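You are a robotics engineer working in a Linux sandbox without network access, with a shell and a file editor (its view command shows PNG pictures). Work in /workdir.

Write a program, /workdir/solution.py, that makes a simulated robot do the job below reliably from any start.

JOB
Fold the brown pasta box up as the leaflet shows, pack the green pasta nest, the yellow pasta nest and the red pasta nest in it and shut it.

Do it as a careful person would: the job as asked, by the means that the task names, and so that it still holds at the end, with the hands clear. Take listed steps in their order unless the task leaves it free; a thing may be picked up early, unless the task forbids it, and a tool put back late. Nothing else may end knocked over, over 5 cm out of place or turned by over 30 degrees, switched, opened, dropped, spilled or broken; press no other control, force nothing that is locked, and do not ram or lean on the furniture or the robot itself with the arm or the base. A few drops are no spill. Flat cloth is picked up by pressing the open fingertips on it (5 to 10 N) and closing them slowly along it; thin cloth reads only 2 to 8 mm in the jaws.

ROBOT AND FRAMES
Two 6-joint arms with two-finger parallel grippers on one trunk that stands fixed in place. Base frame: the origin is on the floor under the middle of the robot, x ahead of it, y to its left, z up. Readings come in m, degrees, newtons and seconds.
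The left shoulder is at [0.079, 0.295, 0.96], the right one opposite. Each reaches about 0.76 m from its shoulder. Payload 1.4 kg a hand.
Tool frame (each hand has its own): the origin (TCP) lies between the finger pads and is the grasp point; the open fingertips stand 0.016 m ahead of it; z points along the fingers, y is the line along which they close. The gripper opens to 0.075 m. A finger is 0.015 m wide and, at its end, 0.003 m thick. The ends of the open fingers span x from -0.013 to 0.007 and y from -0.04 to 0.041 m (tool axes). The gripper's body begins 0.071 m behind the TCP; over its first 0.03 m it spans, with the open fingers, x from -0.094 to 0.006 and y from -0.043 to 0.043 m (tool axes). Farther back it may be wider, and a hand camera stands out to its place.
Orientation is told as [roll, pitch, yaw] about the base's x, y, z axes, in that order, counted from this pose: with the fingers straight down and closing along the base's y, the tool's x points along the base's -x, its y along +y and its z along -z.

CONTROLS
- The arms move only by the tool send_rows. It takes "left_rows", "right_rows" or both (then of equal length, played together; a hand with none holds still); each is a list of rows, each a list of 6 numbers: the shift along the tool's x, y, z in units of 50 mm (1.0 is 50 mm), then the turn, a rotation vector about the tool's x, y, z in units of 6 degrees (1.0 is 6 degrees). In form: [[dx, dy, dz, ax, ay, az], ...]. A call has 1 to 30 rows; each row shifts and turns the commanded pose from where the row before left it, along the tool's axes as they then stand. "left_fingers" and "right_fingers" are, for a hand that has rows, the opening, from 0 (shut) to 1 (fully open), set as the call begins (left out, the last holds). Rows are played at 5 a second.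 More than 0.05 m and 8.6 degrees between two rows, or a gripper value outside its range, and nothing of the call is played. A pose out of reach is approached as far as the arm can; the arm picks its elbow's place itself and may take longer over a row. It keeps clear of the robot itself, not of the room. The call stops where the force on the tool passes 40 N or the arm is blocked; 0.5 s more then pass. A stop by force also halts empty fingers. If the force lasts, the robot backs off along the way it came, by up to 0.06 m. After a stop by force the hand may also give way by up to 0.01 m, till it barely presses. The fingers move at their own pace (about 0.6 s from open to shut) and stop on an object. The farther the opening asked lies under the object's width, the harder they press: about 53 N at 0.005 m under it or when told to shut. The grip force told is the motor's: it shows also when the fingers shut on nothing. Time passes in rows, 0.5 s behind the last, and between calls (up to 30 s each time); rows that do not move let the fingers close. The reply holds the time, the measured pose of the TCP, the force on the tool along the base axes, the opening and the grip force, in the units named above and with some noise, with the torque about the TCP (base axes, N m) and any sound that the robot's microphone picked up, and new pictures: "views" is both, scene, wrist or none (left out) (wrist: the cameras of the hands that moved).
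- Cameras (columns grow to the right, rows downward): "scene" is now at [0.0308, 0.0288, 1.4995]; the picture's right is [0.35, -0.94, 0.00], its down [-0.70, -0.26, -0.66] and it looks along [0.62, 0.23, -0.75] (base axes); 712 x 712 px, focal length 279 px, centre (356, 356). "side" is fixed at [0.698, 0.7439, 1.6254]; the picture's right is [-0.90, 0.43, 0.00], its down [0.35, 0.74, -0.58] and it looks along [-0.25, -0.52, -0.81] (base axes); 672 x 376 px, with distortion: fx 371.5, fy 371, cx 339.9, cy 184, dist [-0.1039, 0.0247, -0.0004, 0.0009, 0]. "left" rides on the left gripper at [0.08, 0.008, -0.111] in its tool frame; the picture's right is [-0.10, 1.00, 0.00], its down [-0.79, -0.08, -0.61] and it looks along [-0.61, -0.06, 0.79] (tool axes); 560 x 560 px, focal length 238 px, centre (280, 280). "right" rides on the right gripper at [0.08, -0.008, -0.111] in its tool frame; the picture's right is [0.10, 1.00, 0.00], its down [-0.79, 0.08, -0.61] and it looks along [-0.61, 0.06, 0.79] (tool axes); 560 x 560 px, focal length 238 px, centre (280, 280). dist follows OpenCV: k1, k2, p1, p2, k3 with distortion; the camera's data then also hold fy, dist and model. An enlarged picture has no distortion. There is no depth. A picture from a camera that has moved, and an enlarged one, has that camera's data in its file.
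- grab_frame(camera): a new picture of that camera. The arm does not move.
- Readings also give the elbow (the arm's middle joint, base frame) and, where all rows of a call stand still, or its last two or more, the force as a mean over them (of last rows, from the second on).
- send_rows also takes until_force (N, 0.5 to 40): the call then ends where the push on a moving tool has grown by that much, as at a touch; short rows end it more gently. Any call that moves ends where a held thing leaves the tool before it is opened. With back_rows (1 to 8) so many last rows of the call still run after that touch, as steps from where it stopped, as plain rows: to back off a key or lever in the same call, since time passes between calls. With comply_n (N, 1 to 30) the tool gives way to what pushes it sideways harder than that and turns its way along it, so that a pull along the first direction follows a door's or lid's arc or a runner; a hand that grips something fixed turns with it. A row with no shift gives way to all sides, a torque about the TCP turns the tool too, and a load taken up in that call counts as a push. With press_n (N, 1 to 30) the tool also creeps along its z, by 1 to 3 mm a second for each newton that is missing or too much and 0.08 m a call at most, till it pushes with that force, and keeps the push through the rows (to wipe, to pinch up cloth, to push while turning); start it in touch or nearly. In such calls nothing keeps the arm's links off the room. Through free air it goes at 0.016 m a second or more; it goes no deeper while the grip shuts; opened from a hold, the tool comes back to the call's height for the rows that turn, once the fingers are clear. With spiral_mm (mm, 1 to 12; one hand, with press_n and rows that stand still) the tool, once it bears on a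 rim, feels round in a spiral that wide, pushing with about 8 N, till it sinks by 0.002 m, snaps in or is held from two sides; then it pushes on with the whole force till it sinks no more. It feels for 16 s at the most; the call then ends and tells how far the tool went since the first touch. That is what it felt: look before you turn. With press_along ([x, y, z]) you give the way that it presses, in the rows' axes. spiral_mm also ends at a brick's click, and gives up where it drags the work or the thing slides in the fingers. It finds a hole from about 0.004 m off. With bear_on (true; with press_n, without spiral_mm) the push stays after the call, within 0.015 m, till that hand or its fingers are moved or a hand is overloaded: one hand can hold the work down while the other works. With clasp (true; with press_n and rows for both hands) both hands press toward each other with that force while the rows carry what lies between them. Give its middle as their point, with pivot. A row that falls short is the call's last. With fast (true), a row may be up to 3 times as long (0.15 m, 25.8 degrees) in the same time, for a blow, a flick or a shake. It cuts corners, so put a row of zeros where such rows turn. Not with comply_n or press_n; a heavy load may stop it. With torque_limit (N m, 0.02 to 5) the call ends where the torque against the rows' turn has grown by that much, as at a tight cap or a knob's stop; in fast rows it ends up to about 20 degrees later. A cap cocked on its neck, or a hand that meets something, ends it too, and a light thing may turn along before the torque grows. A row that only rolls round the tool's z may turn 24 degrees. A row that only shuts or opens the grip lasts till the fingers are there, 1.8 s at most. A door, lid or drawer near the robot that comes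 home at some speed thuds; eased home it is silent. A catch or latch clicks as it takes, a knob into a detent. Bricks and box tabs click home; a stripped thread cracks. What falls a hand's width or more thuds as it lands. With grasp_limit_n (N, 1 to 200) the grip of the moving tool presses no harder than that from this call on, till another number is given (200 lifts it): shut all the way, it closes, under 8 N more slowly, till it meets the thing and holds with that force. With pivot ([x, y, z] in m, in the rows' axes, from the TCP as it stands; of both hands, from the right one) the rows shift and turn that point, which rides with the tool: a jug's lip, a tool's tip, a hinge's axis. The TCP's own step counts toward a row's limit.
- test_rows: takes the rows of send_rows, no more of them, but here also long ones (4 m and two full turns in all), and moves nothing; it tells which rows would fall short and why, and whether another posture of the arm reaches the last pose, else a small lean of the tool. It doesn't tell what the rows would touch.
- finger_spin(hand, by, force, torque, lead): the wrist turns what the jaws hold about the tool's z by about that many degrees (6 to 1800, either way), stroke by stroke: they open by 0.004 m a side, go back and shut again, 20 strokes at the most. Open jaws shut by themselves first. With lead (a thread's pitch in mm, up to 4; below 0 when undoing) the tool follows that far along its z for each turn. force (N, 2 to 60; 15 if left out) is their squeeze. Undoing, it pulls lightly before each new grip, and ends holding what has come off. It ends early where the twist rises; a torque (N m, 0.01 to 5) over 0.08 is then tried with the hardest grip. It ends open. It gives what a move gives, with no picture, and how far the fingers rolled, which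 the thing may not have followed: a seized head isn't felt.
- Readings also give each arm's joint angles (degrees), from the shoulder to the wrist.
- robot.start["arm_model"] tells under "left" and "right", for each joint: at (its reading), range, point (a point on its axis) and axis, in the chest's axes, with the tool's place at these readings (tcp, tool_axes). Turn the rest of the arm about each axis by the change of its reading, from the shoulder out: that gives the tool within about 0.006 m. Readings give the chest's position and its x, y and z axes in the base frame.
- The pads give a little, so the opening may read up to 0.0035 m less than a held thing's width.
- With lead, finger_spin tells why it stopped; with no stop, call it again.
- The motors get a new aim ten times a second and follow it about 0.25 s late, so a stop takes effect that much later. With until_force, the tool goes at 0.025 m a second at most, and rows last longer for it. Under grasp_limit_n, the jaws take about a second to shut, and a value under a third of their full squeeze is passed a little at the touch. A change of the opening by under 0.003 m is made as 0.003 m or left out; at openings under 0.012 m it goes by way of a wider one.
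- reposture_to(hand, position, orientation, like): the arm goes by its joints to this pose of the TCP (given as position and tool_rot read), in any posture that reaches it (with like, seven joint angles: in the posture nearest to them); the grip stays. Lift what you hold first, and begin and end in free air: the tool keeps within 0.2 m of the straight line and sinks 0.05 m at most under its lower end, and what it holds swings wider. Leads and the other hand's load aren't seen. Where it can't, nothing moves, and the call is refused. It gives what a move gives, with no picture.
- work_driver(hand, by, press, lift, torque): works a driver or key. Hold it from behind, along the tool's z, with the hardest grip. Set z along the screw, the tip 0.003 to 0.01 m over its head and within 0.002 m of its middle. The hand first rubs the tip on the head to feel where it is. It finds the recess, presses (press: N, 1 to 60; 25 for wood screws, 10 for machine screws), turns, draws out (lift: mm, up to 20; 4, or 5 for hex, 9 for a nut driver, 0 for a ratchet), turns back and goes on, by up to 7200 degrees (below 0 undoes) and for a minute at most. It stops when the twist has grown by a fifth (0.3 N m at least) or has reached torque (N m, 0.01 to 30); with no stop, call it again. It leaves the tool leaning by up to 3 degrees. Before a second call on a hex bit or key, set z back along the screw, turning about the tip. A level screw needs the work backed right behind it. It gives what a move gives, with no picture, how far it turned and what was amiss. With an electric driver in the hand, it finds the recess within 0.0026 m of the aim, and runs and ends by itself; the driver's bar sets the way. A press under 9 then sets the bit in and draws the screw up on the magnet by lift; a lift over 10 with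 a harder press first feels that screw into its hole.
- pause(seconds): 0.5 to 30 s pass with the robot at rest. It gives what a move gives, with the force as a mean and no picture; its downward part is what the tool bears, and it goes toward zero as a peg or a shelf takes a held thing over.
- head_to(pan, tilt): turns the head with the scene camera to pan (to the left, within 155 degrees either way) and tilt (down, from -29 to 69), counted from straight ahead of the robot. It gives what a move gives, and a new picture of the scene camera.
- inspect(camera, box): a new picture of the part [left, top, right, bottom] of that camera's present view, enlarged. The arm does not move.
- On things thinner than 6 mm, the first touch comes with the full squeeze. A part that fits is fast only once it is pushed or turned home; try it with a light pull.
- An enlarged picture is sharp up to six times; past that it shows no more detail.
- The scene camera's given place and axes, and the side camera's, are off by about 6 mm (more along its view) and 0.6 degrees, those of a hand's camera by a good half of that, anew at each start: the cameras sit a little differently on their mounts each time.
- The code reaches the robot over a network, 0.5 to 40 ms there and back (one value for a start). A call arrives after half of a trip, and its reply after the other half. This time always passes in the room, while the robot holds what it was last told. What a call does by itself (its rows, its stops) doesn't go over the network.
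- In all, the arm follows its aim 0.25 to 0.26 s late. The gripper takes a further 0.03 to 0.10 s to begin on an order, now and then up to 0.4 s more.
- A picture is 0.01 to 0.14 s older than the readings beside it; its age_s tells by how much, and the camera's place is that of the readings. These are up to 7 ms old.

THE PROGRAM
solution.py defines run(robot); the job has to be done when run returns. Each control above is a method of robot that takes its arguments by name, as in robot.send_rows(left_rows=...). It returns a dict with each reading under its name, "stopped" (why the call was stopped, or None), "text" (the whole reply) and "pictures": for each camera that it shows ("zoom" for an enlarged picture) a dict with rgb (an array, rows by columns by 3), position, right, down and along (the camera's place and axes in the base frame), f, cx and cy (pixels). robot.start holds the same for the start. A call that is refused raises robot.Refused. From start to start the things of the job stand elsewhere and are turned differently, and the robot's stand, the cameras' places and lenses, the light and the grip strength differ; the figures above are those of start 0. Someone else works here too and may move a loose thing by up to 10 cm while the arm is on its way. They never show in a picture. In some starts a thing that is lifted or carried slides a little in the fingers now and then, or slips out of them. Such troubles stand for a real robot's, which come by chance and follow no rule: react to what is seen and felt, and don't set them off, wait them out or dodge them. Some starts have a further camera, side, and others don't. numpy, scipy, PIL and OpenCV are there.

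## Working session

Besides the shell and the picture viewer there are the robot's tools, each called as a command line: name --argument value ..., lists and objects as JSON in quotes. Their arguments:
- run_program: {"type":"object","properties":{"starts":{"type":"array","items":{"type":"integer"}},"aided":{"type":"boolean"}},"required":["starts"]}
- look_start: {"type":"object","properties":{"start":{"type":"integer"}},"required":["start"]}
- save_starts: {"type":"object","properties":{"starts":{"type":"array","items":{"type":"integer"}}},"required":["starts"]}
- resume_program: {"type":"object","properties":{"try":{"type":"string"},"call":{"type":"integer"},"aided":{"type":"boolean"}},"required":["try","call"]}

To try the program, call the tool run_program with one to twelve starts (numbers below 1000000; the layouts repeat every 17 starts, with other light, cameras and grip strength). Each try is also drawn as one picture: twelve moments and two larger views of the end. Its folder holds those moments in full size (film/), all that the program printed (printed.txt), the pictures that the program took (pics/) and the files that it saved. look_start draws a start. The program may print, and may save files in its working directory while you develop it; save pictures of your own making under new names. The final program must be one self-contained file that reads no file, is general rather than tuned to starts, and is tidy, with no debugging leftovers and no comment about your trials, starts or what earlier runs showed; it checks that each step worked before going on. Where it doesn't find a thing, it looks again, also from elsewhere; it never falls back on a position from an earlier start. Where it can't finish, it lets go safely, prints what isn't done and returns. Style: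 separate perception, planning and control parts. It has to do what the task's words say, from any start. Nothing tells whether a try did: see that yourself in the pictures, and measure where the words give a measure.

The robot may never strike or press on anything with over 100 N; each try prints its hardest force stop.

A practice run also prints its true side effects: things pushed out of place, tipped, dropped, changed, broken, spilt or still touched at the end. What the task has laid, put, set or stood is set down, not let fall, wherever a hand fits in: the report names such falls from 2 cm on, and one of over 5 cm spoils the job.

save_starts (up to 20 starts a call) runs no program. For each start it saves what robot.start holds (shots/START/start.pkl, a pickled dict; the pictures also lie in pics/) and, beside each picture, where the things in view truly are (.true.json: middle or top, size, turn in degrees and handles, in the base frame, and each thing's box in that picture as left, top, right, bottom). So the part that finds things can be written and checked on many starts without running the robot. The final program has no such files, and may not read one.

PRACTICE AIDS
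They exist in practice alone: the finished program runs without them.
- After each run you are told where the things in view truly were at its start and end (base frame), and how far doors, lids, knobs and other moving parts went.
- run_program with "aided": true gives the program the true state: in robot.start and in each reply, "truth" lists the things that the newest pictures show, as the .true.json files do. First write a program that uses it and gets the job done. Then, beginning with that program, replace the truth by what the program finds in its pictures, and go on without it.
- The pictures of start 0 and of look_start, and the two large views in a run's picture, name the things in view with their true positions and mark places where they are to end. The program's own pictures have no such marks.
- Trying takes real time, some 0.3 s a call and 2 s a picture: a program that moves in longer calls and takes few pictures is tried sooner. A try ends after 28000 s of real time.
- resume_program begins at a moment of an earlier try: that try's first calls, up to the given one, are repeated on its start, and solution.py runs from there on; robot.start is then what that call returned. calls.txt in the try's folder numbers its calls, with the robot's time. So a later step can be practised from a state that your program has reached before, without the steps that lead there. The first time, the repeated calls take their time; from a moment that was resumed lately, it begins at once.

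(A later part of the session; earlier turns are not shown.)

```bash
cd /workdir; cat src/g_rig.py src/h_hands.py
```

```text
# ======================================================================================
# Control: the motors
# ======================================================================================

FAST, STEADY, SLOW = 35.0, 12.0, 4.0


class Rig:
    """Moves the arms along paths of motor angles and keeps track of what they were told."""

    def __init__(self, robot):
        self.robot, self.reply = robot, robot.start
        self.arms = {hand: Arm(robot.start, hand) for hand in HANDS}
        self.clicks, self.astray = 0, set()
        self.aims = {hand: self.read(hand) for hand in HANDS}

    def read(self, hand):
        return self.arms[hand].read_joints(self.reply)

    def joints(self, hand):
        return self.arms[hand].true_joints(self.read(hand), self.aims[hand])

    def tool(self, hand):
        return self.arms[hand].tool(self.joints(hand))

    def gap(self, hand):
        return self.reply[hand + '_finger_gap'] * 1000

    def outline(self, hand):
        arm, gap = self.arms[hand], self.gap(hand)
        return np.vstack([arm.outline(self.joints(hand), gap), arm.told_outline(self.aims[hand], gap)])

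    def hear(self, reply):
        self.reply = reply
        self.clicks += reply['text'].count('click')

    def wait(self, seconds):
        self.hear(self.robot.pause(seconds=seconds))

    def resync(self):
        """After a move that fell short, the robot's aim is not quite known. In free air it can be set anew."""
        for hand in sorted(self.astray):
            tool = self.arms[hand].chain.forward(self.aims[hand])
            orientation = Rotation.from_matrix(tool[:3, :3] * [-1, 1, -1]).as_euler('xyz', degrees=True)
            with contextlib.suppress(self.robot.Refused):
                self.hear(self.robot.reposture_to(hand=hand, position=(tool[:3, 3] / 1000).tolist(), orientation=orientation.tolist(),
                                                  like=list(self.reply[hand + '_joint angles'])))
                self.astray.remove(hand)

    def push(self, hand, spot):
        return self.arms[hand].push(self.read(hand), self.aims[hand], spot)

    def _rows(self, paths, pace):
        """The hands' aims, in step with each other and about pace mm apart."""
        count = max(len(aims) for aims in paths.values())
        share = np.linspace(0, 1, 4 * count + 21)
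        fine, cost = {}, 1e-9
        for hand, aims in paths.items():
            aims = np.vstack([self.aims[hand], aims])
            fine[hand] = resample(share, np.linspace(0, 1, len(aims)), aims)
            tools = self.arms[hand].chain.forward(fine[hand])
            steps = untwist(inverse(tools[:-1]) @ tools[1:])
            cost = np.maximum(cost, np.linalg.norm(steps[:, :3], axis=1) / pace)
            cost = np.maximum(cost, np.degrees(np.linalg.norm(steps[:, 3:], axis=1)) / min(7.5, 0.5 * pace))
        cost = np.r_[0, np.cumsum(cost)]
        marks = np.linspace(0, cost[-1], int(np.ceil(cost[-1])) + 1)[1:]
        return {hand: resample(marks, cost, aims) for hand, aims in fine.items()}

    def play(self, paths, pace=STEADY, gaps=None, rest=0, **options):
        """Sends each hand in paths along its aims. Tells whether they ran to the end."""
        paths = self._rows({hand: np.atleast_2d(aims) for hand, aims in paths.items()}, pace)
        count = max(len(aims) for aims in paths.values()) + rest
        paths = {hand: aims[np.minimum(np.arange(count), len(aims) - 1)] for hand, aims in paths.items()}
        for first in range(0, count, 30):
            call = dict(options)
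            for hand, aims in paths.items():
                tools = self.arms[hand].chain.forward(np.vstack([self.aims[hand], aims[first:first + 30]]))
                steps = untwist(inverse(tools[:-1]) @ tools[1:])
                call[hand + '_rows'] = (steps / np.r_[[50] * 3, [np.radians(6)] * 3]).tolist()
                if gaps and hand in gaps:
                    call[hand + '_fingers'] = float(np.clip(gaps[hand] / FULL_GAP, 0, 1))
            self.hear(self.robot.send_rows(**call))
            if self.reply['stopped'] or 'out of reach' in self.reply['text']:
                for hand in (HANDS if self.reply['stopped'] else paths):
                    self.aims[hand] = self.read(hand)
                    self.astray.add(hand)
                return False
            for hand, aims in paths.items():
                self.aims[hand] = aims[first:first + 30][-1]
        return True


# ======================================================================================
# Control: the strokes
# ======================================================================================

class Hands(Rig):
    """Makes the planned strokes, and the free moves between them, round the box as it is thought to be."""

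    def __init__(self, robot):
        super().__init__(robot)
        self.planner = self.box = None
        self.sink = -1.0

    # Free moves

    def go(self, paths, pace=STEADY, gaps=None, **options):
        if not self.play(paths, pace, gaps, **options):
            raise Mishap(self.reply['stopped'] or 'a pose is out of reach')

    def jaws(self, hand, gap, force=200, rest=2):
        self.play({hand: self.aims[hand]}, gaps={hand: gap}, rest=rest, grasp_limit_n=force)

    def shift(self, hand, by, pace=STEADY):
        """Takes the load off the hand and moves it straight on."""
        arm, q = self.arms[hand], self.joints(hand)
        self.go({hand: arm.aim(np.array([q, arm.solve(pose(by) @ arm.tool(q))]))}, pace)

    def way(self, hand, goal, gap, beside):
        way = self.planner.route(hand, self.joints(hand), goal, max(gap, self.gap(hand)), self.box, beside)
        if way is None:
            raise Mishap(f'the {hand} hand finds no way')
        return way

    def travel(self, hand, goal, gap):
        way = self.way(hand, goal, gap, self.outline(other(hand)))
        self.go({hand: self.arms[hand].aim(way[1:])}, FAST, {hand: gap}, grasp_limit_n=200)

    def approach(self, stroke, by, gap=None):
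        self.travel(stroke.hand, stroke.arm.solve(pose(by) @ stroke.tools[0]), gap or stroke.gap)

    def park(self, posture=Arm.WATCH):
        """Takes both arms out of the head's view, at the same time if they keep well apart."""
        away = [hand for hand in HANDS if np.abs(self.joints(hand) - posture).max() > 0.05]
        away.sort(key=lambda hand: -self.tool(hand)[2, 3])
        ways, shares = {}, np.linspace(0, 1, 25)
        for hand in away:
            beside = self.arms[other(hand)].outline(posture, FULL_GAP) if ways else self.outline(other(hand))
            ways[hand] = self.way(hand, posture, 0, beside)
        swept = [self.arms[hand].outline(resample(shares, np.linspace(0, 1, len(way)), way), FULL_GAP) for hand, way in ways.items()]
        together = len(swept) == 2 and min(map(apart, *swept)) > 15
        for hands in [away] if together else [[hand] for hand in away]:
            self.go({hand: self.arms[hand].aim(ways[hand][1:]) for hand in hands}, FAST)
        self.resync()

    def withdraw(self):
        """Lets go of the card and lifts both hands off it, whatever they were at."""
        for hand in HANDS:
            arm, tool = self.arms[hand], self.tool(hand)
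            if place(tool, TIP * Z)[2] < self.planner.table.height + 150:
                if 1.5 < self.gap(hand) < 60:
                    self.jaws(hand, self.gap(hand) + 12)
                self.play({hand: arm.aim(np.array([arm.solve(pose(by) @ tool) for by in (4 * Z, 25 * Z - 30 * tool[:3, 2])]))})

    # Strokes of one hand while the other holds the box

    def perform(self, plan, **looks):
        """Makes the strokes of a plan. Of the looks, check is called just before the first touch."""
        getattr(self, '_' + plan[0].manner)(*plan, **looks)

    def _hold(self, hold, *works, check):
        box, self.sink = self.box, -1.0
        self.approach(hold, 10 * Z)
        check()
        self.go({hold.hand: np.vstack([hold.aims(0), hold.aims()[-1]])}, 6)
        for work in works:
            self.box = work.boxes[0]
            getattr(self, '_' + work.manner)(work, hold)
            self.box, box = self.box.folded(work.after), box.folded(work.after)
        self.go({hold.hand: np.vstack([hold.aims(0)[-1], hold.aims(0, 12 * Z)[::-1]])})
        self.box = box

    def along(self, work, hold, steps, pace, load=1.0, shift=(0, 0, 0)):
        """Plays steps of a stroke, while the holding hand leans against its push."""
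        steps = list(steps)
        against = 0.7 * load * work.forces[steps] * [1, 1, 0]
        self.go({work.hand: work.aims(load, shift + self.sink * Z)[steps],
                 hold.hand: hold.arm.aim(hold.joints[[-1] * len(steps)], hold.forces[-1] - against, hold.spot)}, pace)

    def _lift(self, work, hold):
        """Sets the fingertips on the table, against the panel's edge, and lifts that by friction. Tells how far they slid."""
        hand, arm, out, last = work.hand, work.arm, work.entry, len(work.tools) - 1
        lowest = foremost(work.tools[:1, :3, :3], -Z)[0]
        self.approach(work, 12 * out + 12 * Z)
        self.go({hand: arm.aim(arm.solve(pose(11 * out) @ work.tools[0]), -9 * Z, work.spot)}, SLOW)
        self.sink = np.clip(place(self.tool(hand), lowest)[2] - self.box.frame[2, 3], -7, 5)
        self.go({hand: arm.aim(arm.solve(pose(self.sink * Z) @ work.tools[0]), -4 * Z - 8 * out, work.spot)}, SLOW)
        self.along(work, hold, [0], 8)
        start = place(self.tool(hand), work.spot)
        self.along(work, hold, range(1, last + 1), 6)
        slip = (work.points[-1] - work.points[0] - place(self.tool(hand), work.spot) + start) @ out
        self.along(work, hold, [last], STEADY, 0, 12 * out)
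        return slip

    def _nudge(self, work, hold):
        """Each lift that slips off leaves the edge a little higher, and the next one has a better hold."""
        if not any(self._lift(work, hold) < 15 for _ in range(4)):
            raise Mishap('the fingers slip off the edge')

    def _push(self, work, hold, dwell=0):
        count = len(work.tools)
        self.approach(work, 12 * work.entry + (self.sink + 3) * Z)
        self.along(work, hold, [0], 6, 0, 6 * work.entry)
        self.along(work, hold, range(count), 9 if dwell else 7)
        if dwell:
            self.wait(dwell)
        steps = np.arange(count - 2, count // 3 - 1, -1)
        self.along(work, hold, steps, 14, 0, np.linspace(12, 0, count)[:, None] * work.entry)

    def _set(self, work, hold):
        self._push(work, hold, 4)

    def _hoist(self, work, hold):
        hand, count = work.hand, len(work.tools)
        self.approach(work, -32 * work.tools[0, :3, 2])
        self.along(work, hold, [0], STEADY)
        self.jaws(hand, 0, 20, 5)
        self.along(work, hold, range(1, count), 7)
        self.wait(3)
        self.along(work, hold, range(count - 2, count // 2 - 1, -1), 9, 0)
        self.jaws(hand, work.gap)
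        self.shift(hand, -35 * work.tools[count // 2, :3, 2])

    def _lay(self, work, hold):
        self.approach(work, 12 * Z)
        self.go({work.hand: work.aims()})
        self.wait(4)
        self.go({work.hand: work.aims(0, 8 * Z)[:1:-1]})

    def _roll(self, work, hold):
        """Rolls the inner wall over the ears, easing off where it sticks so that they slip back."""
        def gives(step):
            self.along(work, hold, [step], 6)
            return self.push(work.hand, work.spot)[2] > -13

        self.approach(work, 10 * work.entry + 5 * Z)
        self.along(work, hold, range(4), 6)
        for _ in range(10):
            if all(map(gives, range(4, len(work.tools)))):
                return self.clamp(work, hold)
            self.along(work, hold, [3], 6, 0)
        self.along(work, hold, [2, 1, 0], STEADY, 0, 5 * Z)
        raise Mishap('the inner wall sticks')

    def _squeeze(self, work, hold):
        self.approach(work, 45 * Z)
        self.along(work, hold, [0], 8, 0)
        self.clamp(work, hold)

    def clamp(self, work, hold):
        """Squeezes the inner wall against the front wall, and wipes it down so that its tabs enter their slots.

        The tabs drag on the base, and go on a little with each new squeeze.
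        """
        def aim(point, push=0):
            return arm.aim(arm.solve(held_at(point, work.tools[-1, :3, :3], lowest)), -push * Z, lowest)

        def grip(aims, gap, force):
            for _ in range(4):
                if self.play({hand: aims, hold.hand: hold.aims()[-1]}, SLOW, {hand: gap}, rest=3, grasp_limit_n=force):
                    return self.gap(hand)
                if 'left the tool' not in self.reply['text']:
                    break
            raise Mishap('the fingers are blocked')

        hand, arm, frame, lowest = work.hand, work.arm, self.box.frame, work.spot * [1, 0, 1]
        foot = place(frame, (place(inverse(frame), work.points[-1])[0], -66, CARD))
        grip(self.aims[hand], 28, 200)
        grip(aim(foot, 5), 28, 200)
        foot = np.r_[(foot - 5 * frame[:3, 1])[:2], place(self.tool(hand), lowest)[2]]
        for _ in range(8):
            thickness = grip(aim(foot + 7 * Z), 0, 200)
            grip(aim(foot + 7 * Z), 0, 9)
            if thickness < 10.5:
                foot[:2] = place(self.tool(hand), lowest)[:2]
                grip(aim(foot, 18), 0, 9)
                grip(aim(foot + Z), 0, 3)
                break
        self.jaws(hand, 44)
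        self.go({hand: aim(foot + (WALL + 14) * Z)})
        if thickness < 10.5:
            self.jaws(hand, 0)
            for push in (7, 18, 27):
                if self.clicks >= 2 or not self.play({hand: aim(foot + (WALL + 1) * Z, push)}, SLOW, rest=2):
                    break
        self.shift(hand, 30 * Z)

    # Strokes of one hand alone

    def _slide(self, stroke, check):
        self.approach(stroke, 10 * Z)
        check()
        self.go({stroke.hand: np.vstack([stroke.aims(0)[0], stroke.aims()])}, 8)
        self.shift(stroke.hand, 14 * Z)
        self.box = stroke.boxes[-1]

    def _lug(self, stroke, check):
        hand = stroke.hand
        self.approach(stroke, -35 * stroke.tools[0, :3, 2])
        check()
        self.go({hand: stroke.aims()[0]})
        self.jaws(hand, 0, 12, 5)
        self.go({hand: stroke.aims()})
        self.box = stroke.boxes[-1].folded(stroke.after)
        self.jaws(hand, stroke.gap)
        self.shift(hand, -40 * stroke.tools[-1, :3, 2])

    def _carry(self, stroke, check):
        """The check tells by how much the nest stands off its place, as the hand's own camera sees it."""
        hand = stroke.hand
        self.approach(stroke, 40 * Z, FULL_GAP)
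        shifts = np.outer(np.arange(len(stroke.tools)) < 2, check(hand))
        aims = stroke.aims(1, shifts)
        self.go({hand: aims[[1, 0]]}, 8)
        self.jaws(hand, 0, 6, 8)
        if not self.holds_nest(hand):
            self.jaws(hand, FULL_GAP)
            raise Mishap('the fingers have missed the nest')
        if self.play({hand: aims[1:-1]}, 16):
            self.set_down(stroke, stroke.tools[-1])
        elif self.holds_nest(hand):
            self.go({hand: aims[1]})
            self.set_down(stroke, pose(shifts[0]) @ stroke.tools[0])

    def holds_nest(self, hand):
        return abs(self.gap(hand) - 2 * NEST_RADIUS) < 12

    def set_down(self, stroke, tool):
        hand, arm = stroke.hand, stroke.arm
        above, low, down = arm.solve(pose(np.outer((45, 8, 0), Z)) @ tool)
        self.play({hand: np.array([arm.aim(low), arm.aim(down, -1.5 * Z, stroke.spot)])}, 6)
        self.jaws(hand, stroke.gap, rest=3)
        self.go({hand: arm.aim(np.array([low, above]))})

    # A stroke of both hands

    def _shut(self, push, back, tuck, check, gauge):
        """One hand lays the lid over and holds it ajar, while the other tucks the flap in. Then it presses the lid home.

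        The gauge tells how much too low the flap's edge hangs, as the tucking hand sees it.
        """
        self.approach(back, 12 * back.entry)
        check()
        self.go({back.hand: back.aims(0)[0]}, SLOW)
        self.approach(push, 10 * push.entry - 5 * Z)
        self.go({push.hand: push.aims()[:8], back.hand: back.aims()[[0] * 8]}, 10)
        self.box = tuck.boxes[0]
        self.approach(tuck, 18 * tuck.entry)
        pushes, lag = push.aims(1, 0.45 * gauge(tuck.hand) * Z), np.zeros(3)
        self.go({push.hand: pushes[7]}, SLOW)
        for step, pushed in enumerate((7, 7, 7, 7, 8, 9, 10, 11, 12)):
            self.go({tuck.hand: tuck.aims(1, lag)[step], push.hand: pushes[pushed]}, 6)
            lag = np.clip(lag + 0.7 * (tuck.points[step] - place(self.tool(tuck.hand), tuck.spot)), -10, 10) * [1, 1, 0]
        self.go({push.hand: pushes[13]}, SLOW)
        self.shift(tuck.hand, 30 * tuck.entry + 5 * Z)
        self.go({push.hand: push.aims()[14]}, SLOW)
        self.go({push.hand: push.arm.aim(push.joints[-1], -18 * Z, push.spot)}, SLOW, rest=15)
        self.shift(push.hand, 60 * Z + 30 * push.entry)
        self.box = self.box.folded(push.after)
```

```bash
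cd /workdir; cat src/e_plan.py
```

```text
# ======================================================================================
# Planning: ways for the hands
# ======================================================================================

class Stroke:
    """One of the choices for one arm: its tool poses, and the force that a spot of the hand exerts at each."""

    def __init__(self, arm, choices, index, cost):
        self.arm, self.hand, self.cost = arm, arm.hand, cost
        self.tools, self.spot, self.forces = choices.tools[index], choices.spots[index], choices.forces[index]
        self.gap, self.boxes, self.entry = choices.gap, choices.boxes, choices.entry
        self.manner, self.after = choices.manner, choices.after
        self.joints, self.points = arm.solve(self.tools), place(self.tools, self.spot)

    def aims(self, load=1.0, shift=(0, 0, 0)):
        return self.arm.aim(self.arm.solve(pose(shift) @ self.tools), self.forces * load, self.spot)

    def outline(self):
        """Balls round the arm and the hand, both where they are and where the motors aim."""
        some = np.unique(np.linspace(0, len(self.tools) - 1, 5).round().astype(int))
        balls = np.vstack([*self.arm.outline(self.joints[some], self.gap), *self.arm.told_outline(self.aims()[some], self.gap)])
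        return balls[np.unique((balls / 14).round(), axis=0, return_index=True)[1]]


class Choices:
    """Many ways to do the same thing: tools (m, n, 4, 4), spots (m, 3), forces (m, n, 3), dislike (m).

    The box is in the given shapes along the way, the fingers may touch the named panels, and they come in from entry.
    """

    def __init__(self, tools, spots, forces, gap, dislike, boxes, touched, entry):
        self.tools, self.gap, self.boxes, self.touched, self.entry = tools, gap, boxes, touched, entry
        self.spots = np.broadcast_to(spots, (len(tools), 3))
        self.forces = np.broadcast_to(forces, tools.shape[:2] + (3,))
        self.dislike = np.broadcast_to(dislike, len(tools))
        self.manner, self.after, self.joints = 'hold', {}, {}

    def meant(self, manner, after=()):
        """Notes in what manner the stroke is to be made, and the angles that it should leave behind."""
        self.manner, self.after = manner, dict(after)
        return self

    def against(self, stroke):
        """The same holds, disliked by the moment with which the stroke would turn the box about them."""
        levers = stroke.points - (self.tools[:, -1, :3, 3] + rotate(self.tools[:, -1, :3, :3], self.spots))[:, None]
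        holds = copy.copy(self)
        holds.dislike = self.dislike + shortfall(-np.abs(np.cross(levers, stroke.forces)[..., 2]).max(1), -1000, -250)
        return holds


def shortfall(have, least, ample):
    """Nothing where there is ample room, 1 at the least that will do, and endless below that."""
    return np.where(have < least, np.inf, np.maximum((ample - have) / (ample - least), 0) ** 2)


def cost_of(plan):
    return sum(stroke.cost for stroke in plan) if plan else np.inf


class Planner:
    """Picks, from the ways to do a thing, those that the arms reach with room to spare.

    After failures it is less strict about which is best, so that it does not pick the same one again.
    """

    def __init__(self, arms, table):
        self.arms, self.table, self.nests, self.failures = arms, table, [], 0

    @property
    def low(self):
        return self.table.low + self.nests

    def room(self, arm, q, gap):
        """How near the arm comes to the platform or a tall thing, and all but its fingers to the table."""
        balls = arm.outline(q, gap)
        palm = carry(arm.tool(q), PALM)
        return np.minimum(clearance(balls, [PLATFORM] + self.table.tall), (palm[..., 2] - palm[..., 3]).min(-1) - self.table.height + 10)

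    def box_room(self, tools, gap, box, touched=()):
        """How near the hand comes to the box and low things, but for its fingers and the panels that they are to touch."""
        reach = tools[..., :3, 3].reshape(-1, 3)
        blocks = {name: block for name, block in [*box.blocks().items(), *enumerate(self.low)]
                  if name == 'base' or block.distance(reach).min() < 200}
        fingers = carry(tools, hand_balls(gap)[:-len(PALM)])
        room = [clearance(fingers, [block]) + (14 if name in touched else 0) for name, block in blocks.items()]
        return np.minimum(np.min(room, 0), clearance(carry(tools, PALM), blocks.values()) - 3)

    def strokes(self, choices, hand, most=1, beside=None):
        """The best of the choices for a hand, best first, clear of the balls beside."""
        arm, gap = self.arms[hand], choices.gap
        some = np.unique(np.linspace(0, choices.tools.shape[1] - 1, 7).round().astype(int))
        if hand not in choices.joints:
            choices.joints[hand] = arm.solve(choices.tools[:, some])
        q = choices.joints[hand]
        cost = choices.dislike + shortfall(arm.chain.margin(q).min(1), 4, 16)
        cost += min(self.failures, 3) * np.random.default_rng(self.failures).random(len(cost))
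        cost[np.abs(np.diff(q, axis=1)).max((1, 2), initial=0) > 2] = np.inf
        order = np.argsort(cost)[:np.isfinite(cost).sum()]
        if beside is not None and len(order):
            order = order[apart(carry(choices.tools[order, -1], rough_hand(gap)), beside) > 10]
        found, size = [], 170 // len(some)
        for first in range(0, len(order), size):
            batch = order[first:first + size]
            limit = sorted(found)[most - 1][0] if len(found) >= most else np.inf
            if cost[batch[0]] >= limit:
                break
            aims = arm.aim(q[batch], choices.forces[batch][:, some], choices.spots[batch][:, None])
            told = arm.told_outline(aims, gap)
            room = np.minimum(self.room(arm, q[batch], gap), clearance(told, [PLATFORM]))
            total = cost[batch] + shortfall(arm.chain.margin(aims).min(1), 1, 6) + shortfall(room.min(1), 12, 30)
            if beside is not None:
                total += shortfall(np.minimum(apart(arm.outline(q[batch], gap), beside), apart(told, beside) - 2).min(1), 10, 32)
            for step in some:
                left = total < limit
                if left.any():
                    room = self.box_room(choices.tools[batch[left], step], gap, choices.boxes[step], choices.touched)
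                    total[left] += shortfall(room, 1.5, 7) / 2
            found += [(c, i) for c, i in zip(total, batch) if c < limit]
        return [Stroke(arm, choices, i, c) for c, i in sorted(found)[:most]]

    def single(self, choices, hands=HANDS, beside=None):
        return min((s for hand in hands for s in self.strokes(choices, hand, 1, beside)), key=lambda s: s.cost, default=None)

    def pair(self, holds, works):
        """The best strokes for one hand to hold while the other does the works, one after the other.

        Where no plain hold leaves room for all of them, the later ones are left to another plan.
        """
        best, plan = np.inf, None
        options = {hand: [] for hand in HANDS}
        for hand, work in itertools.product(HANDS, works):
            options[hand].append(all(options[hand]) and self.strokes(work, hand, 24))
        tries = [(len(works), rank) for rank in (0, 5, 13, 23)] + [(1, rank) for rank in (0, 1, 2, 4, 7, 11, 16) if len(works) > 1]
        for (count, rank), hand in itertools.product(tries, HANDS):
            if not all(options[hand][:count]) or rank >= max(map(len, options[hand][:count])):
                continue
            chosen = [strokes[min(rank, len(strokes) - 1)] for strokes in options[hand][:count]]
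            if cost_of(chosen) >= best - 0.3 - (count < len(works)):
                continue
            if hold := self.single(holds.against(chosen[0]), [other(hand)], np.vstack([stroke.outline() for stroke in chosen])):
                chosen += itertools.takewhile(bool, (self.single(work, [hand], hold.outline()) for work in works[count:]))
                if len(chosen) < len(works):
                    hold.cost += 1.5 if holds.manner == 'hold' else np.inf
                if cost_of([hold] + chosen) < best:
                    best, plan = cost_of([hold] + chosen), [hold] + chosen
        return plan

    def plan(self, box, ways):
        """The best strokes for the ways: a hold and some works for the other hand, or one work alone."""
        holds, *works = ways(box)
        if holds is not None:
            return self.pair(holds, works)
        stroke = self.single(works[0])
        return stroke and [stroke]

    def standing_room(self, box, frames):
        """How much room the box would have at each of the frames, to the table's edge and to the things on it."""
        things = [block for block in self.low + self.table.tall + [PLATFORM] if block.distance(box.frame[:3, 3] + 9 * Z) > 50]
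        rim = place(inverse(box.frame), box.rim())
        overhang = np.select([np.arange(len(rim)) < len(PANELS['base'].rim), rim[:, 2] < 12], [-25, 5], np.inf)
        points = place(frames, rim)
        return np.min([(overhang - self.table.top.distance(points)).min(-1), *(block.distance(points).min(-1) for block in things)], 0)

    def placing(self, box, ways, good):
        """The plan for the ways at the best place for the box, and a stroke that brings it toward there if it stands elsewhere.

        No place is taken to be better than one with a plan of good cost.
        """
        plan, move = self.plan(box, ways), None
        if (best := cost_of(plan)) < good + 0.7:
            return plan, move
        steps = np.array([40, 40, 15])
        places = np.transpose(grid(range(-7, 8), range(-7, 8), range(-9, 10) if handles(box) else [0])) * steps
        frames = pose(places * [1, 1, 0]) @ box.frame @ pose(rotation=turn(Z, places[:, 2]))
        least = min(self.standing_room(box, box.frame), 12) - 1
        free = self.standing_room(box, frames) > least
        places, frames = places[free], frames[free]
        pairs = KDTree(places / steps).query_pairs(1.1, np.inf, output_type='ndarray').T
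        lengths = np.linalg.norm((places[pairs[0]] - places[pairs[1]]) / (200, 200, 60), axis=1)
        start = np.abs(places).sum(1).argmin()
        efforts, before = dijkstra(csr_matrix((lengths, pairs), (len(places),) * 2), False, start, True)
        shapes = [box] + [choices.boxes[-1] for choices in ways(box) if choices]
        for goal in np.argsort(efforts)[1:]:
            if efforts[goal] + 0.7 + good >= best:
                break
            there = min(self.standing_room(shape, frames[goal]) for shape in shapes) > 12 and self.plan(box.at(frames[goal]), ways)
            if efforts[goal] + 0.7 + cost_of(there) < best:
                path = [goal]
                while before[path[-1]] != start:
                    path.append(before[path[-1]])
                if toward := self.move(box, frames[path], least - 4):
                    best, plan, move = efforts[goal] + 0.7 + cost_of(there), there, toward
        return plan, move

    def move(self, box, frames, least):
        """A stroke that takes the box straight to one of the frames, of which the first are the most welcome."""
        best, found = np.inf, None
        for rank, frame in enumerate(frames):
            passed = np.array([between(box.frame, frame, share) for share in np.linspace(0, 1, 13)])
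            if min(rank, 1) + rank / 4 < best and self.standing_room(box, passed).min() > least:
                for stroke in filter(None, map(self.single, moving_ways([box.at(each) for each in passed[::2]]))):
                    if min(rank, 1) + rank / 4 + stroke.cost < best:
                        best, found = min(rank, 1) + rank / 4 + stroke.cost, stroke
        return found

    def remoteness(self, point):
        """How far the point lies from the nearer shoulder, seen from above."""
        return min(np.linalg.norm((point - arm.chain.points[0])[:2]) for arm in self.arms.values())

    def depots(self, foot, box):
        """The best flat and free places (x, y, z, dislike) to which a remote nest can be fetched."""
        found = []
        for ahead, aside in zip(*grid(*[range(-180, 181, 20)] * 2)):
            point = foot + (ahead, aside, 0)
            point[2] = self.table.floor(point)
            floors = {self.table.floor(point + 34 * way) for way in (X, Y, -X, -Y, unit(X + Y), unit(X - Y), unit(Y - X), -unit(X + Y))}
            things = self.table.tall + self.nests + list(box.blocks().values())
            if len(floors) == 1 and self.table.top.distance(point) < -50 and min(thing.distance(point + 12 * Z) for thing in things) > 55:
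                found.append((*point, max(self.remoteness(point) - 560, 0) / 40 + np.hypot(ahead, aside) / 200))
        return sorted(found, key=lambda end: end[3])[:12:2]

    def lookouts(self, hand, box, count, beside):
        """Postures, as unlike each other as can be, from which the hand's camera sees much of the flat blank."""
        arm, random = self.arms[hand], np.random.default_rng(1)
        lean, heading, spin = random.uniform((0, -130, -180), (42, 130, 180), (3000, 3)).T
        tips = place(box.frame, random.uniform((-170, -220, 65), (170, 320, 110), (3000, 3)))
        tools = held_at(tips, turn(Z, heading) @ turn(Y, -lean) @ turn(Z, spin) @ DOWN, TIP * Z)
        seen = place(inverse(tools @ arm.camera), box.rim())
        inside = (np.abs(seen[..., :2] + [0, 0.3] * seen[..., 2:]) < [0.95, 0.65] * seen[..., 2:]).all(-1)
        q = arm.solve(tools)
        q = q[(inside.mean(1) > 0.5) & (arm.chain.margin(q) > 10)]
        q = q[(self.room(arm, q, FULL_GAP) > 50) & (apart(arm.outline(q, FULL_GAP), beside) > 50)]
        if len(q) < count:
            raise Trouble(f'the {hand} hand cannot look at the box')
        chosen = [np.argmin(np.linalg.norm(q - q.mean(0), axis=1))]
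        while len(chosen) < count:
            chosen.append(np.argmax(cdist(q / q.std(0), q[chosen] / q.std(0)).min(1)))
        return q[chosen][np.argsort(q[chosen, 5])]

    def route(self, hand, start, goal, gap, box, beside, wide=18):
        """Joint angles that lead from start to goal, clear of everything and of the balls beside."""
        arm = self.arms[hand]

        def room(q):
            tools = arm.tool(q)
            fingers = carry(tools, hand_balls(gap))
            both = np.concatenate([arm.outline(q, gap), arm.told_outline(arm.aim(q), gap)], -2)
            return np.min([self.room(arm, q, gap) - 6, self.box_room(tools, gap, box), apart(both, beside) - 8, clearance(both, [PLATFORM]) - 8,
                           (fingers[..., 2] - fingers[..., 3]).min(-1) - self.table.height, 4 * arm.chain.margin(q)], 0)

        def clear(a, b):
            count = int(np.abs(b - a).max() / 0.04) + 3
            q = np.linspace(a, b, count)
            tips = place(arm.tool(q), (0, 0, TIP))
            need = np.min([least + wide / 60 * np.linalg.norm(tips - end, axis=1) for end, least in ends], 0)
            return np.all(room(q) >= np.minimum(need, wide))

        def raised(q, by):
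            return arm.solve(pose(by) @ arm.tool(q))

        ends = [(place(arm.tool(q), (0, 0, TIP)), min(room(q[None])[0], 10) - 2) for q in (start, goal)]
        if clear(start, goal):
            return np.array([start, goal])
        random = np.random.default_rng(0)
        trees = [[[start]], [[goal]]]
        for attempt in range(120):
            side = attempt % 2
            stem = trees[side][-1 if attempt < 8 else random.integers(len(trees[side]))]
            if attempt < 6:
                q = raised(stem[-1], 40 * Z)
            elif attempt < 8:
                q = np.r_[stem[-1][0], arm.REST[1:]]
            elif random.random() < 0.5:
                q = raised(stem[-1], random.normal(0, 35, 3) + 40 * Z - 30 * arm.tool(stem[-1])[:3, 2])
            else:
                q = stem[-1] + random.uniform(0.2, 1) * (arm.REST - stem[-1]) * (random.random(6) < 0.7)
            if clear(stem[-1], q):
                trees[side].append(stem + [q])
                for branch in sorted(trees[1 - side], key=lambda b: len(b) + np.abs(b[-1] - q).max())[:5]:
                    if clear(q, branch[-1]):
                        way = stem + [q] + branch[::-1]
                        return np.array(way[::-1] if side else way)
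        return self.route(hand, start, goal, gap, box, beside, wide / 2) if wide > 5 else None


def other(hand):
    return HANDS[1 - HANDS.index(hand)]


# ======================================================================================
# Planning: ways to hold and fold card
# ======================================================================================

CORNERS = np.array([(x, y, TIP) for x in (6, -4) for y in (2.5, -2.5)])
KNUCKLES = np.array([(x, y, -12.0) for x in (6, -34) for y in (7, -7)])
DOWN = np.diag([-1.0, 1, -1])


def grid(*values):
    """Each combination of the values, as one array for each."""
    return [np.array(column, float) for column in zip(*itertools.product(*values))]


def slanted(ahead, lean, tilt, spin):
    """Tool rotations with the fingers down, leant toward ahead, tilted across it and spun from it."""
    across = np.cross(ahead, Z)
    return turn(across, lean) @ turn(ahead, tilt) @ turn(Z, spin) @ pointing(-Z, ahead)


def foremost(rotations, ways):
    """The corner of the shut fingertips that leads in a direction."""
    return CORNERS[np.argmax(rotate(np.swapaxes(rotations, -1, -2), ways) @ CORNERS.T, 1)]


def pressing(boxes, name, points, force):
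    """Ways to hold the box still, with the shut fingertips on a panel that lies flat: points (x, y, dislike)."""
    index, lean, heading, spin = grid(range(len(points)), (5, 17, 29, 40), range(-120, 121, 30), range(-135, 136, 45))
    points = np.array(points, float)[index.astype(int)]
    rotations = turn(Z, heading) @ turn(Y, -lean) @ turn(Z, spin) @ DOWN
    spots = foremost(rotations, -Z)
    frames = np.array([box.panel(name) for box in boxes])
    tips = place(frames, np.c_[points[:, :2], np.full(len(points), CARD * (frames[-1, 2, 2] > 0))])
    tools = held_at(np.swapaxes(tips, 0, 1), rotations[:, None], spots[:, None])
    lying = [name for name in PANELS if boxes[-1].panel(name)[2, 2] > 0.97]
    return Choices(tools, spots, force, 0, points[:, 2] + (lean / 55) ** 2, boxes, [name] + lying, Z)


def pushing(boxes, name, points, depths, lifts, inward, leans, touched):
    """Ways to fold with the shut fingers against a panel's edge, at points (x, y, dislike) of it.

    The fingertips reach past the edge by depths, and push with lifts across the panel and with inward along it.
    Where they can't reach past it, only a finger's flat face finds a hold, with its whole end on the table.
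    """
    panel = PANELS[name]
    frames = np.array([box.panel(name) for box in boxes])
    outward, across = rotate(frames[:, :3, :3], panel.outward), frames[:, :3, 2]
    ahead = unit(np.cross(rotate(frames[0, :3, :3], panel.axis), Z))
    tilts, spins = (range(-36, 37, 12), (-90, -60, -20, 20, 60, 90)) if np.any(depths) else ([0], (-90, 90))
    index, lean, tilt, spin = grid(range(len(points)), list(leans), tilts, spins)
    points = np.array(points, float)[index.astype(int)]
    rotations = slanted(ahead, lean, tilt, spin)
    leant = turn(np.cross(ahead, Z), lean)
    spots = foremost(rotations, rotate(leant, ahead - 0.05 * Z))
    fingers = rotate(leant, -Z)[:, None]
    past = np.where(dot(fingers, across)[..., None] < 0, fingers, -outward) * np.reshape(depths, (-1, 1))
    edges = np.swapaxes(place(frames, np.c_[points[:, :2], np.zeros(len(points))]), 0, 1)
    forces = across * np.reshape(lifts, (-1, 1)) - outward * np.reshape(inward, (-1, 1))
    raised = rotate(rotations, spots - foremost(rotations, -Z))[:, 2]
    dislike = points[:, 2] + np.array([leans[value] for value in lean]) + (tilt / 50) ** 2 + 0.3 * cosd(spin)
    dislike[raised > max(0.7, np.min(depths) / 2)] = np.inf
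    return Choices(held_at(edges + past, rotations[:, None], spots[:, None]), spots, forces, 0, dislike, boxes, touched, -ahead)


def sweeping(boxes, name, point, height, forces, slack):
    """Ways to turn an upright panel, with the shut fingertips low on its outer face.

    Higher up, the fingers may stand out toward the panel by slack at the most.
    """
    frames = np.array([box.panel(name) for box in boxes])
    across = unit(frames[:, :3, 2] * [1, 1, 0])
    turned = np.degrees(np.unwrap(np.arctan2(across[:, 1], across[:, 0])))
    lean, heading, spin, follow = grid((4, 14, 24), range(-180, 180, 40), range(-180, 180, 20), (0, 0.5, 1))
    spins = spin[:, None] + follow[:, None] * (turned - turned[0])
    rotations = (turn(Z, heading) @ turn(Y, -lean))[:, None] @ turn(Z, spins) @ DOWN
    middle = CORNERS.mean(0)
    ways = rotate(np.swapaxes(rotations, -1, -2), across)
    low = (ways @ (CORNERS - middle).T).max(-1)
    high = (ways @ (KNUCKLES - middle).T).max(-1)
    tips = place(frames, (*point, 0)) - across * np.maximum(low, high)[..., None]
    tips[..., 2] = boxes[0].frame[2, 3] + height + 5 * sind(lean)[:, None]
    dislike = (lean / 45) ** 2 + follow / 8 + shortfall(slack - (high - low).max(1), 0, slack) / 2
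    forces = across * np.reshape(forces, (-1, 1))
    return Choices(held_at(tips, rotations, middle), middle, forces, 0, dislike, boxes, [name], -across[0])


def rolling(boxes, name, point, forces, gap):
    """Ways to roll a panel over the top, with the leading fingertip of the open hand on its outer face."""
    frames = np.array([box.panel(name) for box in boxes])
    ahead = boxes[0].frame[:3, 1]
    along, tilt, spin = grid((-20, 0, 20), range(-36, 37, 9), (-90, 90))
    rotations = slanted(ahead, 0 * tilt, tilt, spin)
    spots = foremost(rotations, -Z)
    spots[:, 1] = np.sign(rotations[:, :, 1] @ ahead) * (gap / 2 + 1.25)
    tips = np.swapaxes(place(frames, along[:, None] * X + point * Y - Z), 0, 1)
    return Choices(held_at(tips, rotations[:, None], spots[:, None]), spots, forces, gap, (tilt / 45) ** 2 + np.abs(along) / 100,
                   boxes, [name, 'wall top'], -ahead)


def pinching(boxes, name, thickness, gap, forces=(0, 0, 0)):
    """Ways to hold a panel by its faces, with the fingers over its edge. The forces act at its foot."""
    panel = PANELS[name]
    along, tilt, flip = grid((-30, 0, 30), range(-45, 46, 9), (1, -1))
    fingers = rotate(turn(Z, tilt), -panel.outward)
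    points = panel.crease + 38 * panel.outward + along[:, None] * panel.axis + (thickness - CARD) / 2 * Z
    grips = pose(points, pointing(fingers, flip[:, None] * np.cross(fingers, Z)))
    tools = np.array([box.panel(name) for box in boxes]) @ grips[:, None]
    return Choices(tools, 42 * Z, forces, gap, (tilt / 50) ** 2 + np.abs(along) / 150, boxes, family(name), Z)


def lugging(boxes, name, thickness):
    """Ways to hold a standing wall upright, and bring the box along by it."""
    choices = pinching([box.folded({name: 90}) for box in boxes], name, thickness, 44)
    return choices.meant('lug', {name: max(boxes[0].angles[name], 78)})


def tracing(boxes, path, leans, forces, way, touched, alongs=(0,), extras=None, spins=(-90, -70, 70, 90)):
    """Ways for a fingertip to follow a path (y, z) in the box's frame, with the fingers leant toward way * y."""
    frame, extras = boxes[0].frame, extras or {0: 0}
    ahead = frame[:3, 1] * way
    along, extra, tilt, spin = grid(alongs, list(extras), range(-36, 37, 12), spins)
    rotations = slanted(ahead, extra[:, None] + np.array(leans, float), tilt[:, None], spin[:, None])
    spots = foremost(rotations[:, len(path) // 2], ahead - 0.3 * Z)
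    tips = place(frame, np.insert(np.array(path, float), 0, 0, 1)) + along[:, None, None] * frame[:3, 0]
    tools = held_at(tips, rotations, spots[:, None])
    tools[..., 2, 3] += np.maximum(0, frame[2, 3] + 2 - place(tools, CORNERS)[..., 2].min(-1))
    dislike = np.abs(along) / 100 + np.array([extras[value] for value in extra]) + (tilt / 50) ** 2 + 0.3 * cosd(spin)
    forces = np.insert(np.array(forces, float), 0, 0, 1) @ frame[:3, :3].T
    return Choices(tools, spots, forces, 0, dislike, boxes, touched, -ahead)


def carrying(box, start, ends, lift, leans, short=0):
    """Ways to bring a nest, level, from its foot at start to one of the ends (x, y, z, dislike).

    It is lifted to a height on the way, and may be gripped short of its middle. Steeply leant fingers grip higher up.
    """
    index, lean, heading, veer = grid(range(len(ends)), leans, range(-104, 105, 8), range(-60, 61, 20))
    ends, shares = np.array(ends, float)[index.astype(int)], np.array([0, 0, 1 / 4, 2 / 4, 3 / 4, 1, 1])
    feet = start + shares[:, None] * (ends[:, None, :3] - start)
    feet[:, 1:-1, 2] = lift
    yawed = turn(Z, heading[:, None] + veer[:, None] * shares)
    grips = feet - short * yawed[..., 0] + np.interp(lean, (0, 45, 56), (10, 13, 20))[:, None, None] * Z
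    spot = np.array([0, 0, 12.0])
    tools = held_at(grips, yawed @ turn(Y, -lean)[:, None] @ DOWN, spot)
    dislike = ends[:, 3] + (lean / 50) ** 2 + np.abs(veer) / 200
    return Choices(tools, spot, np.zeros(3), 2 * NEST_RADIUS + 9, dislike, [box] * len(shares), ['base'], Z)
```

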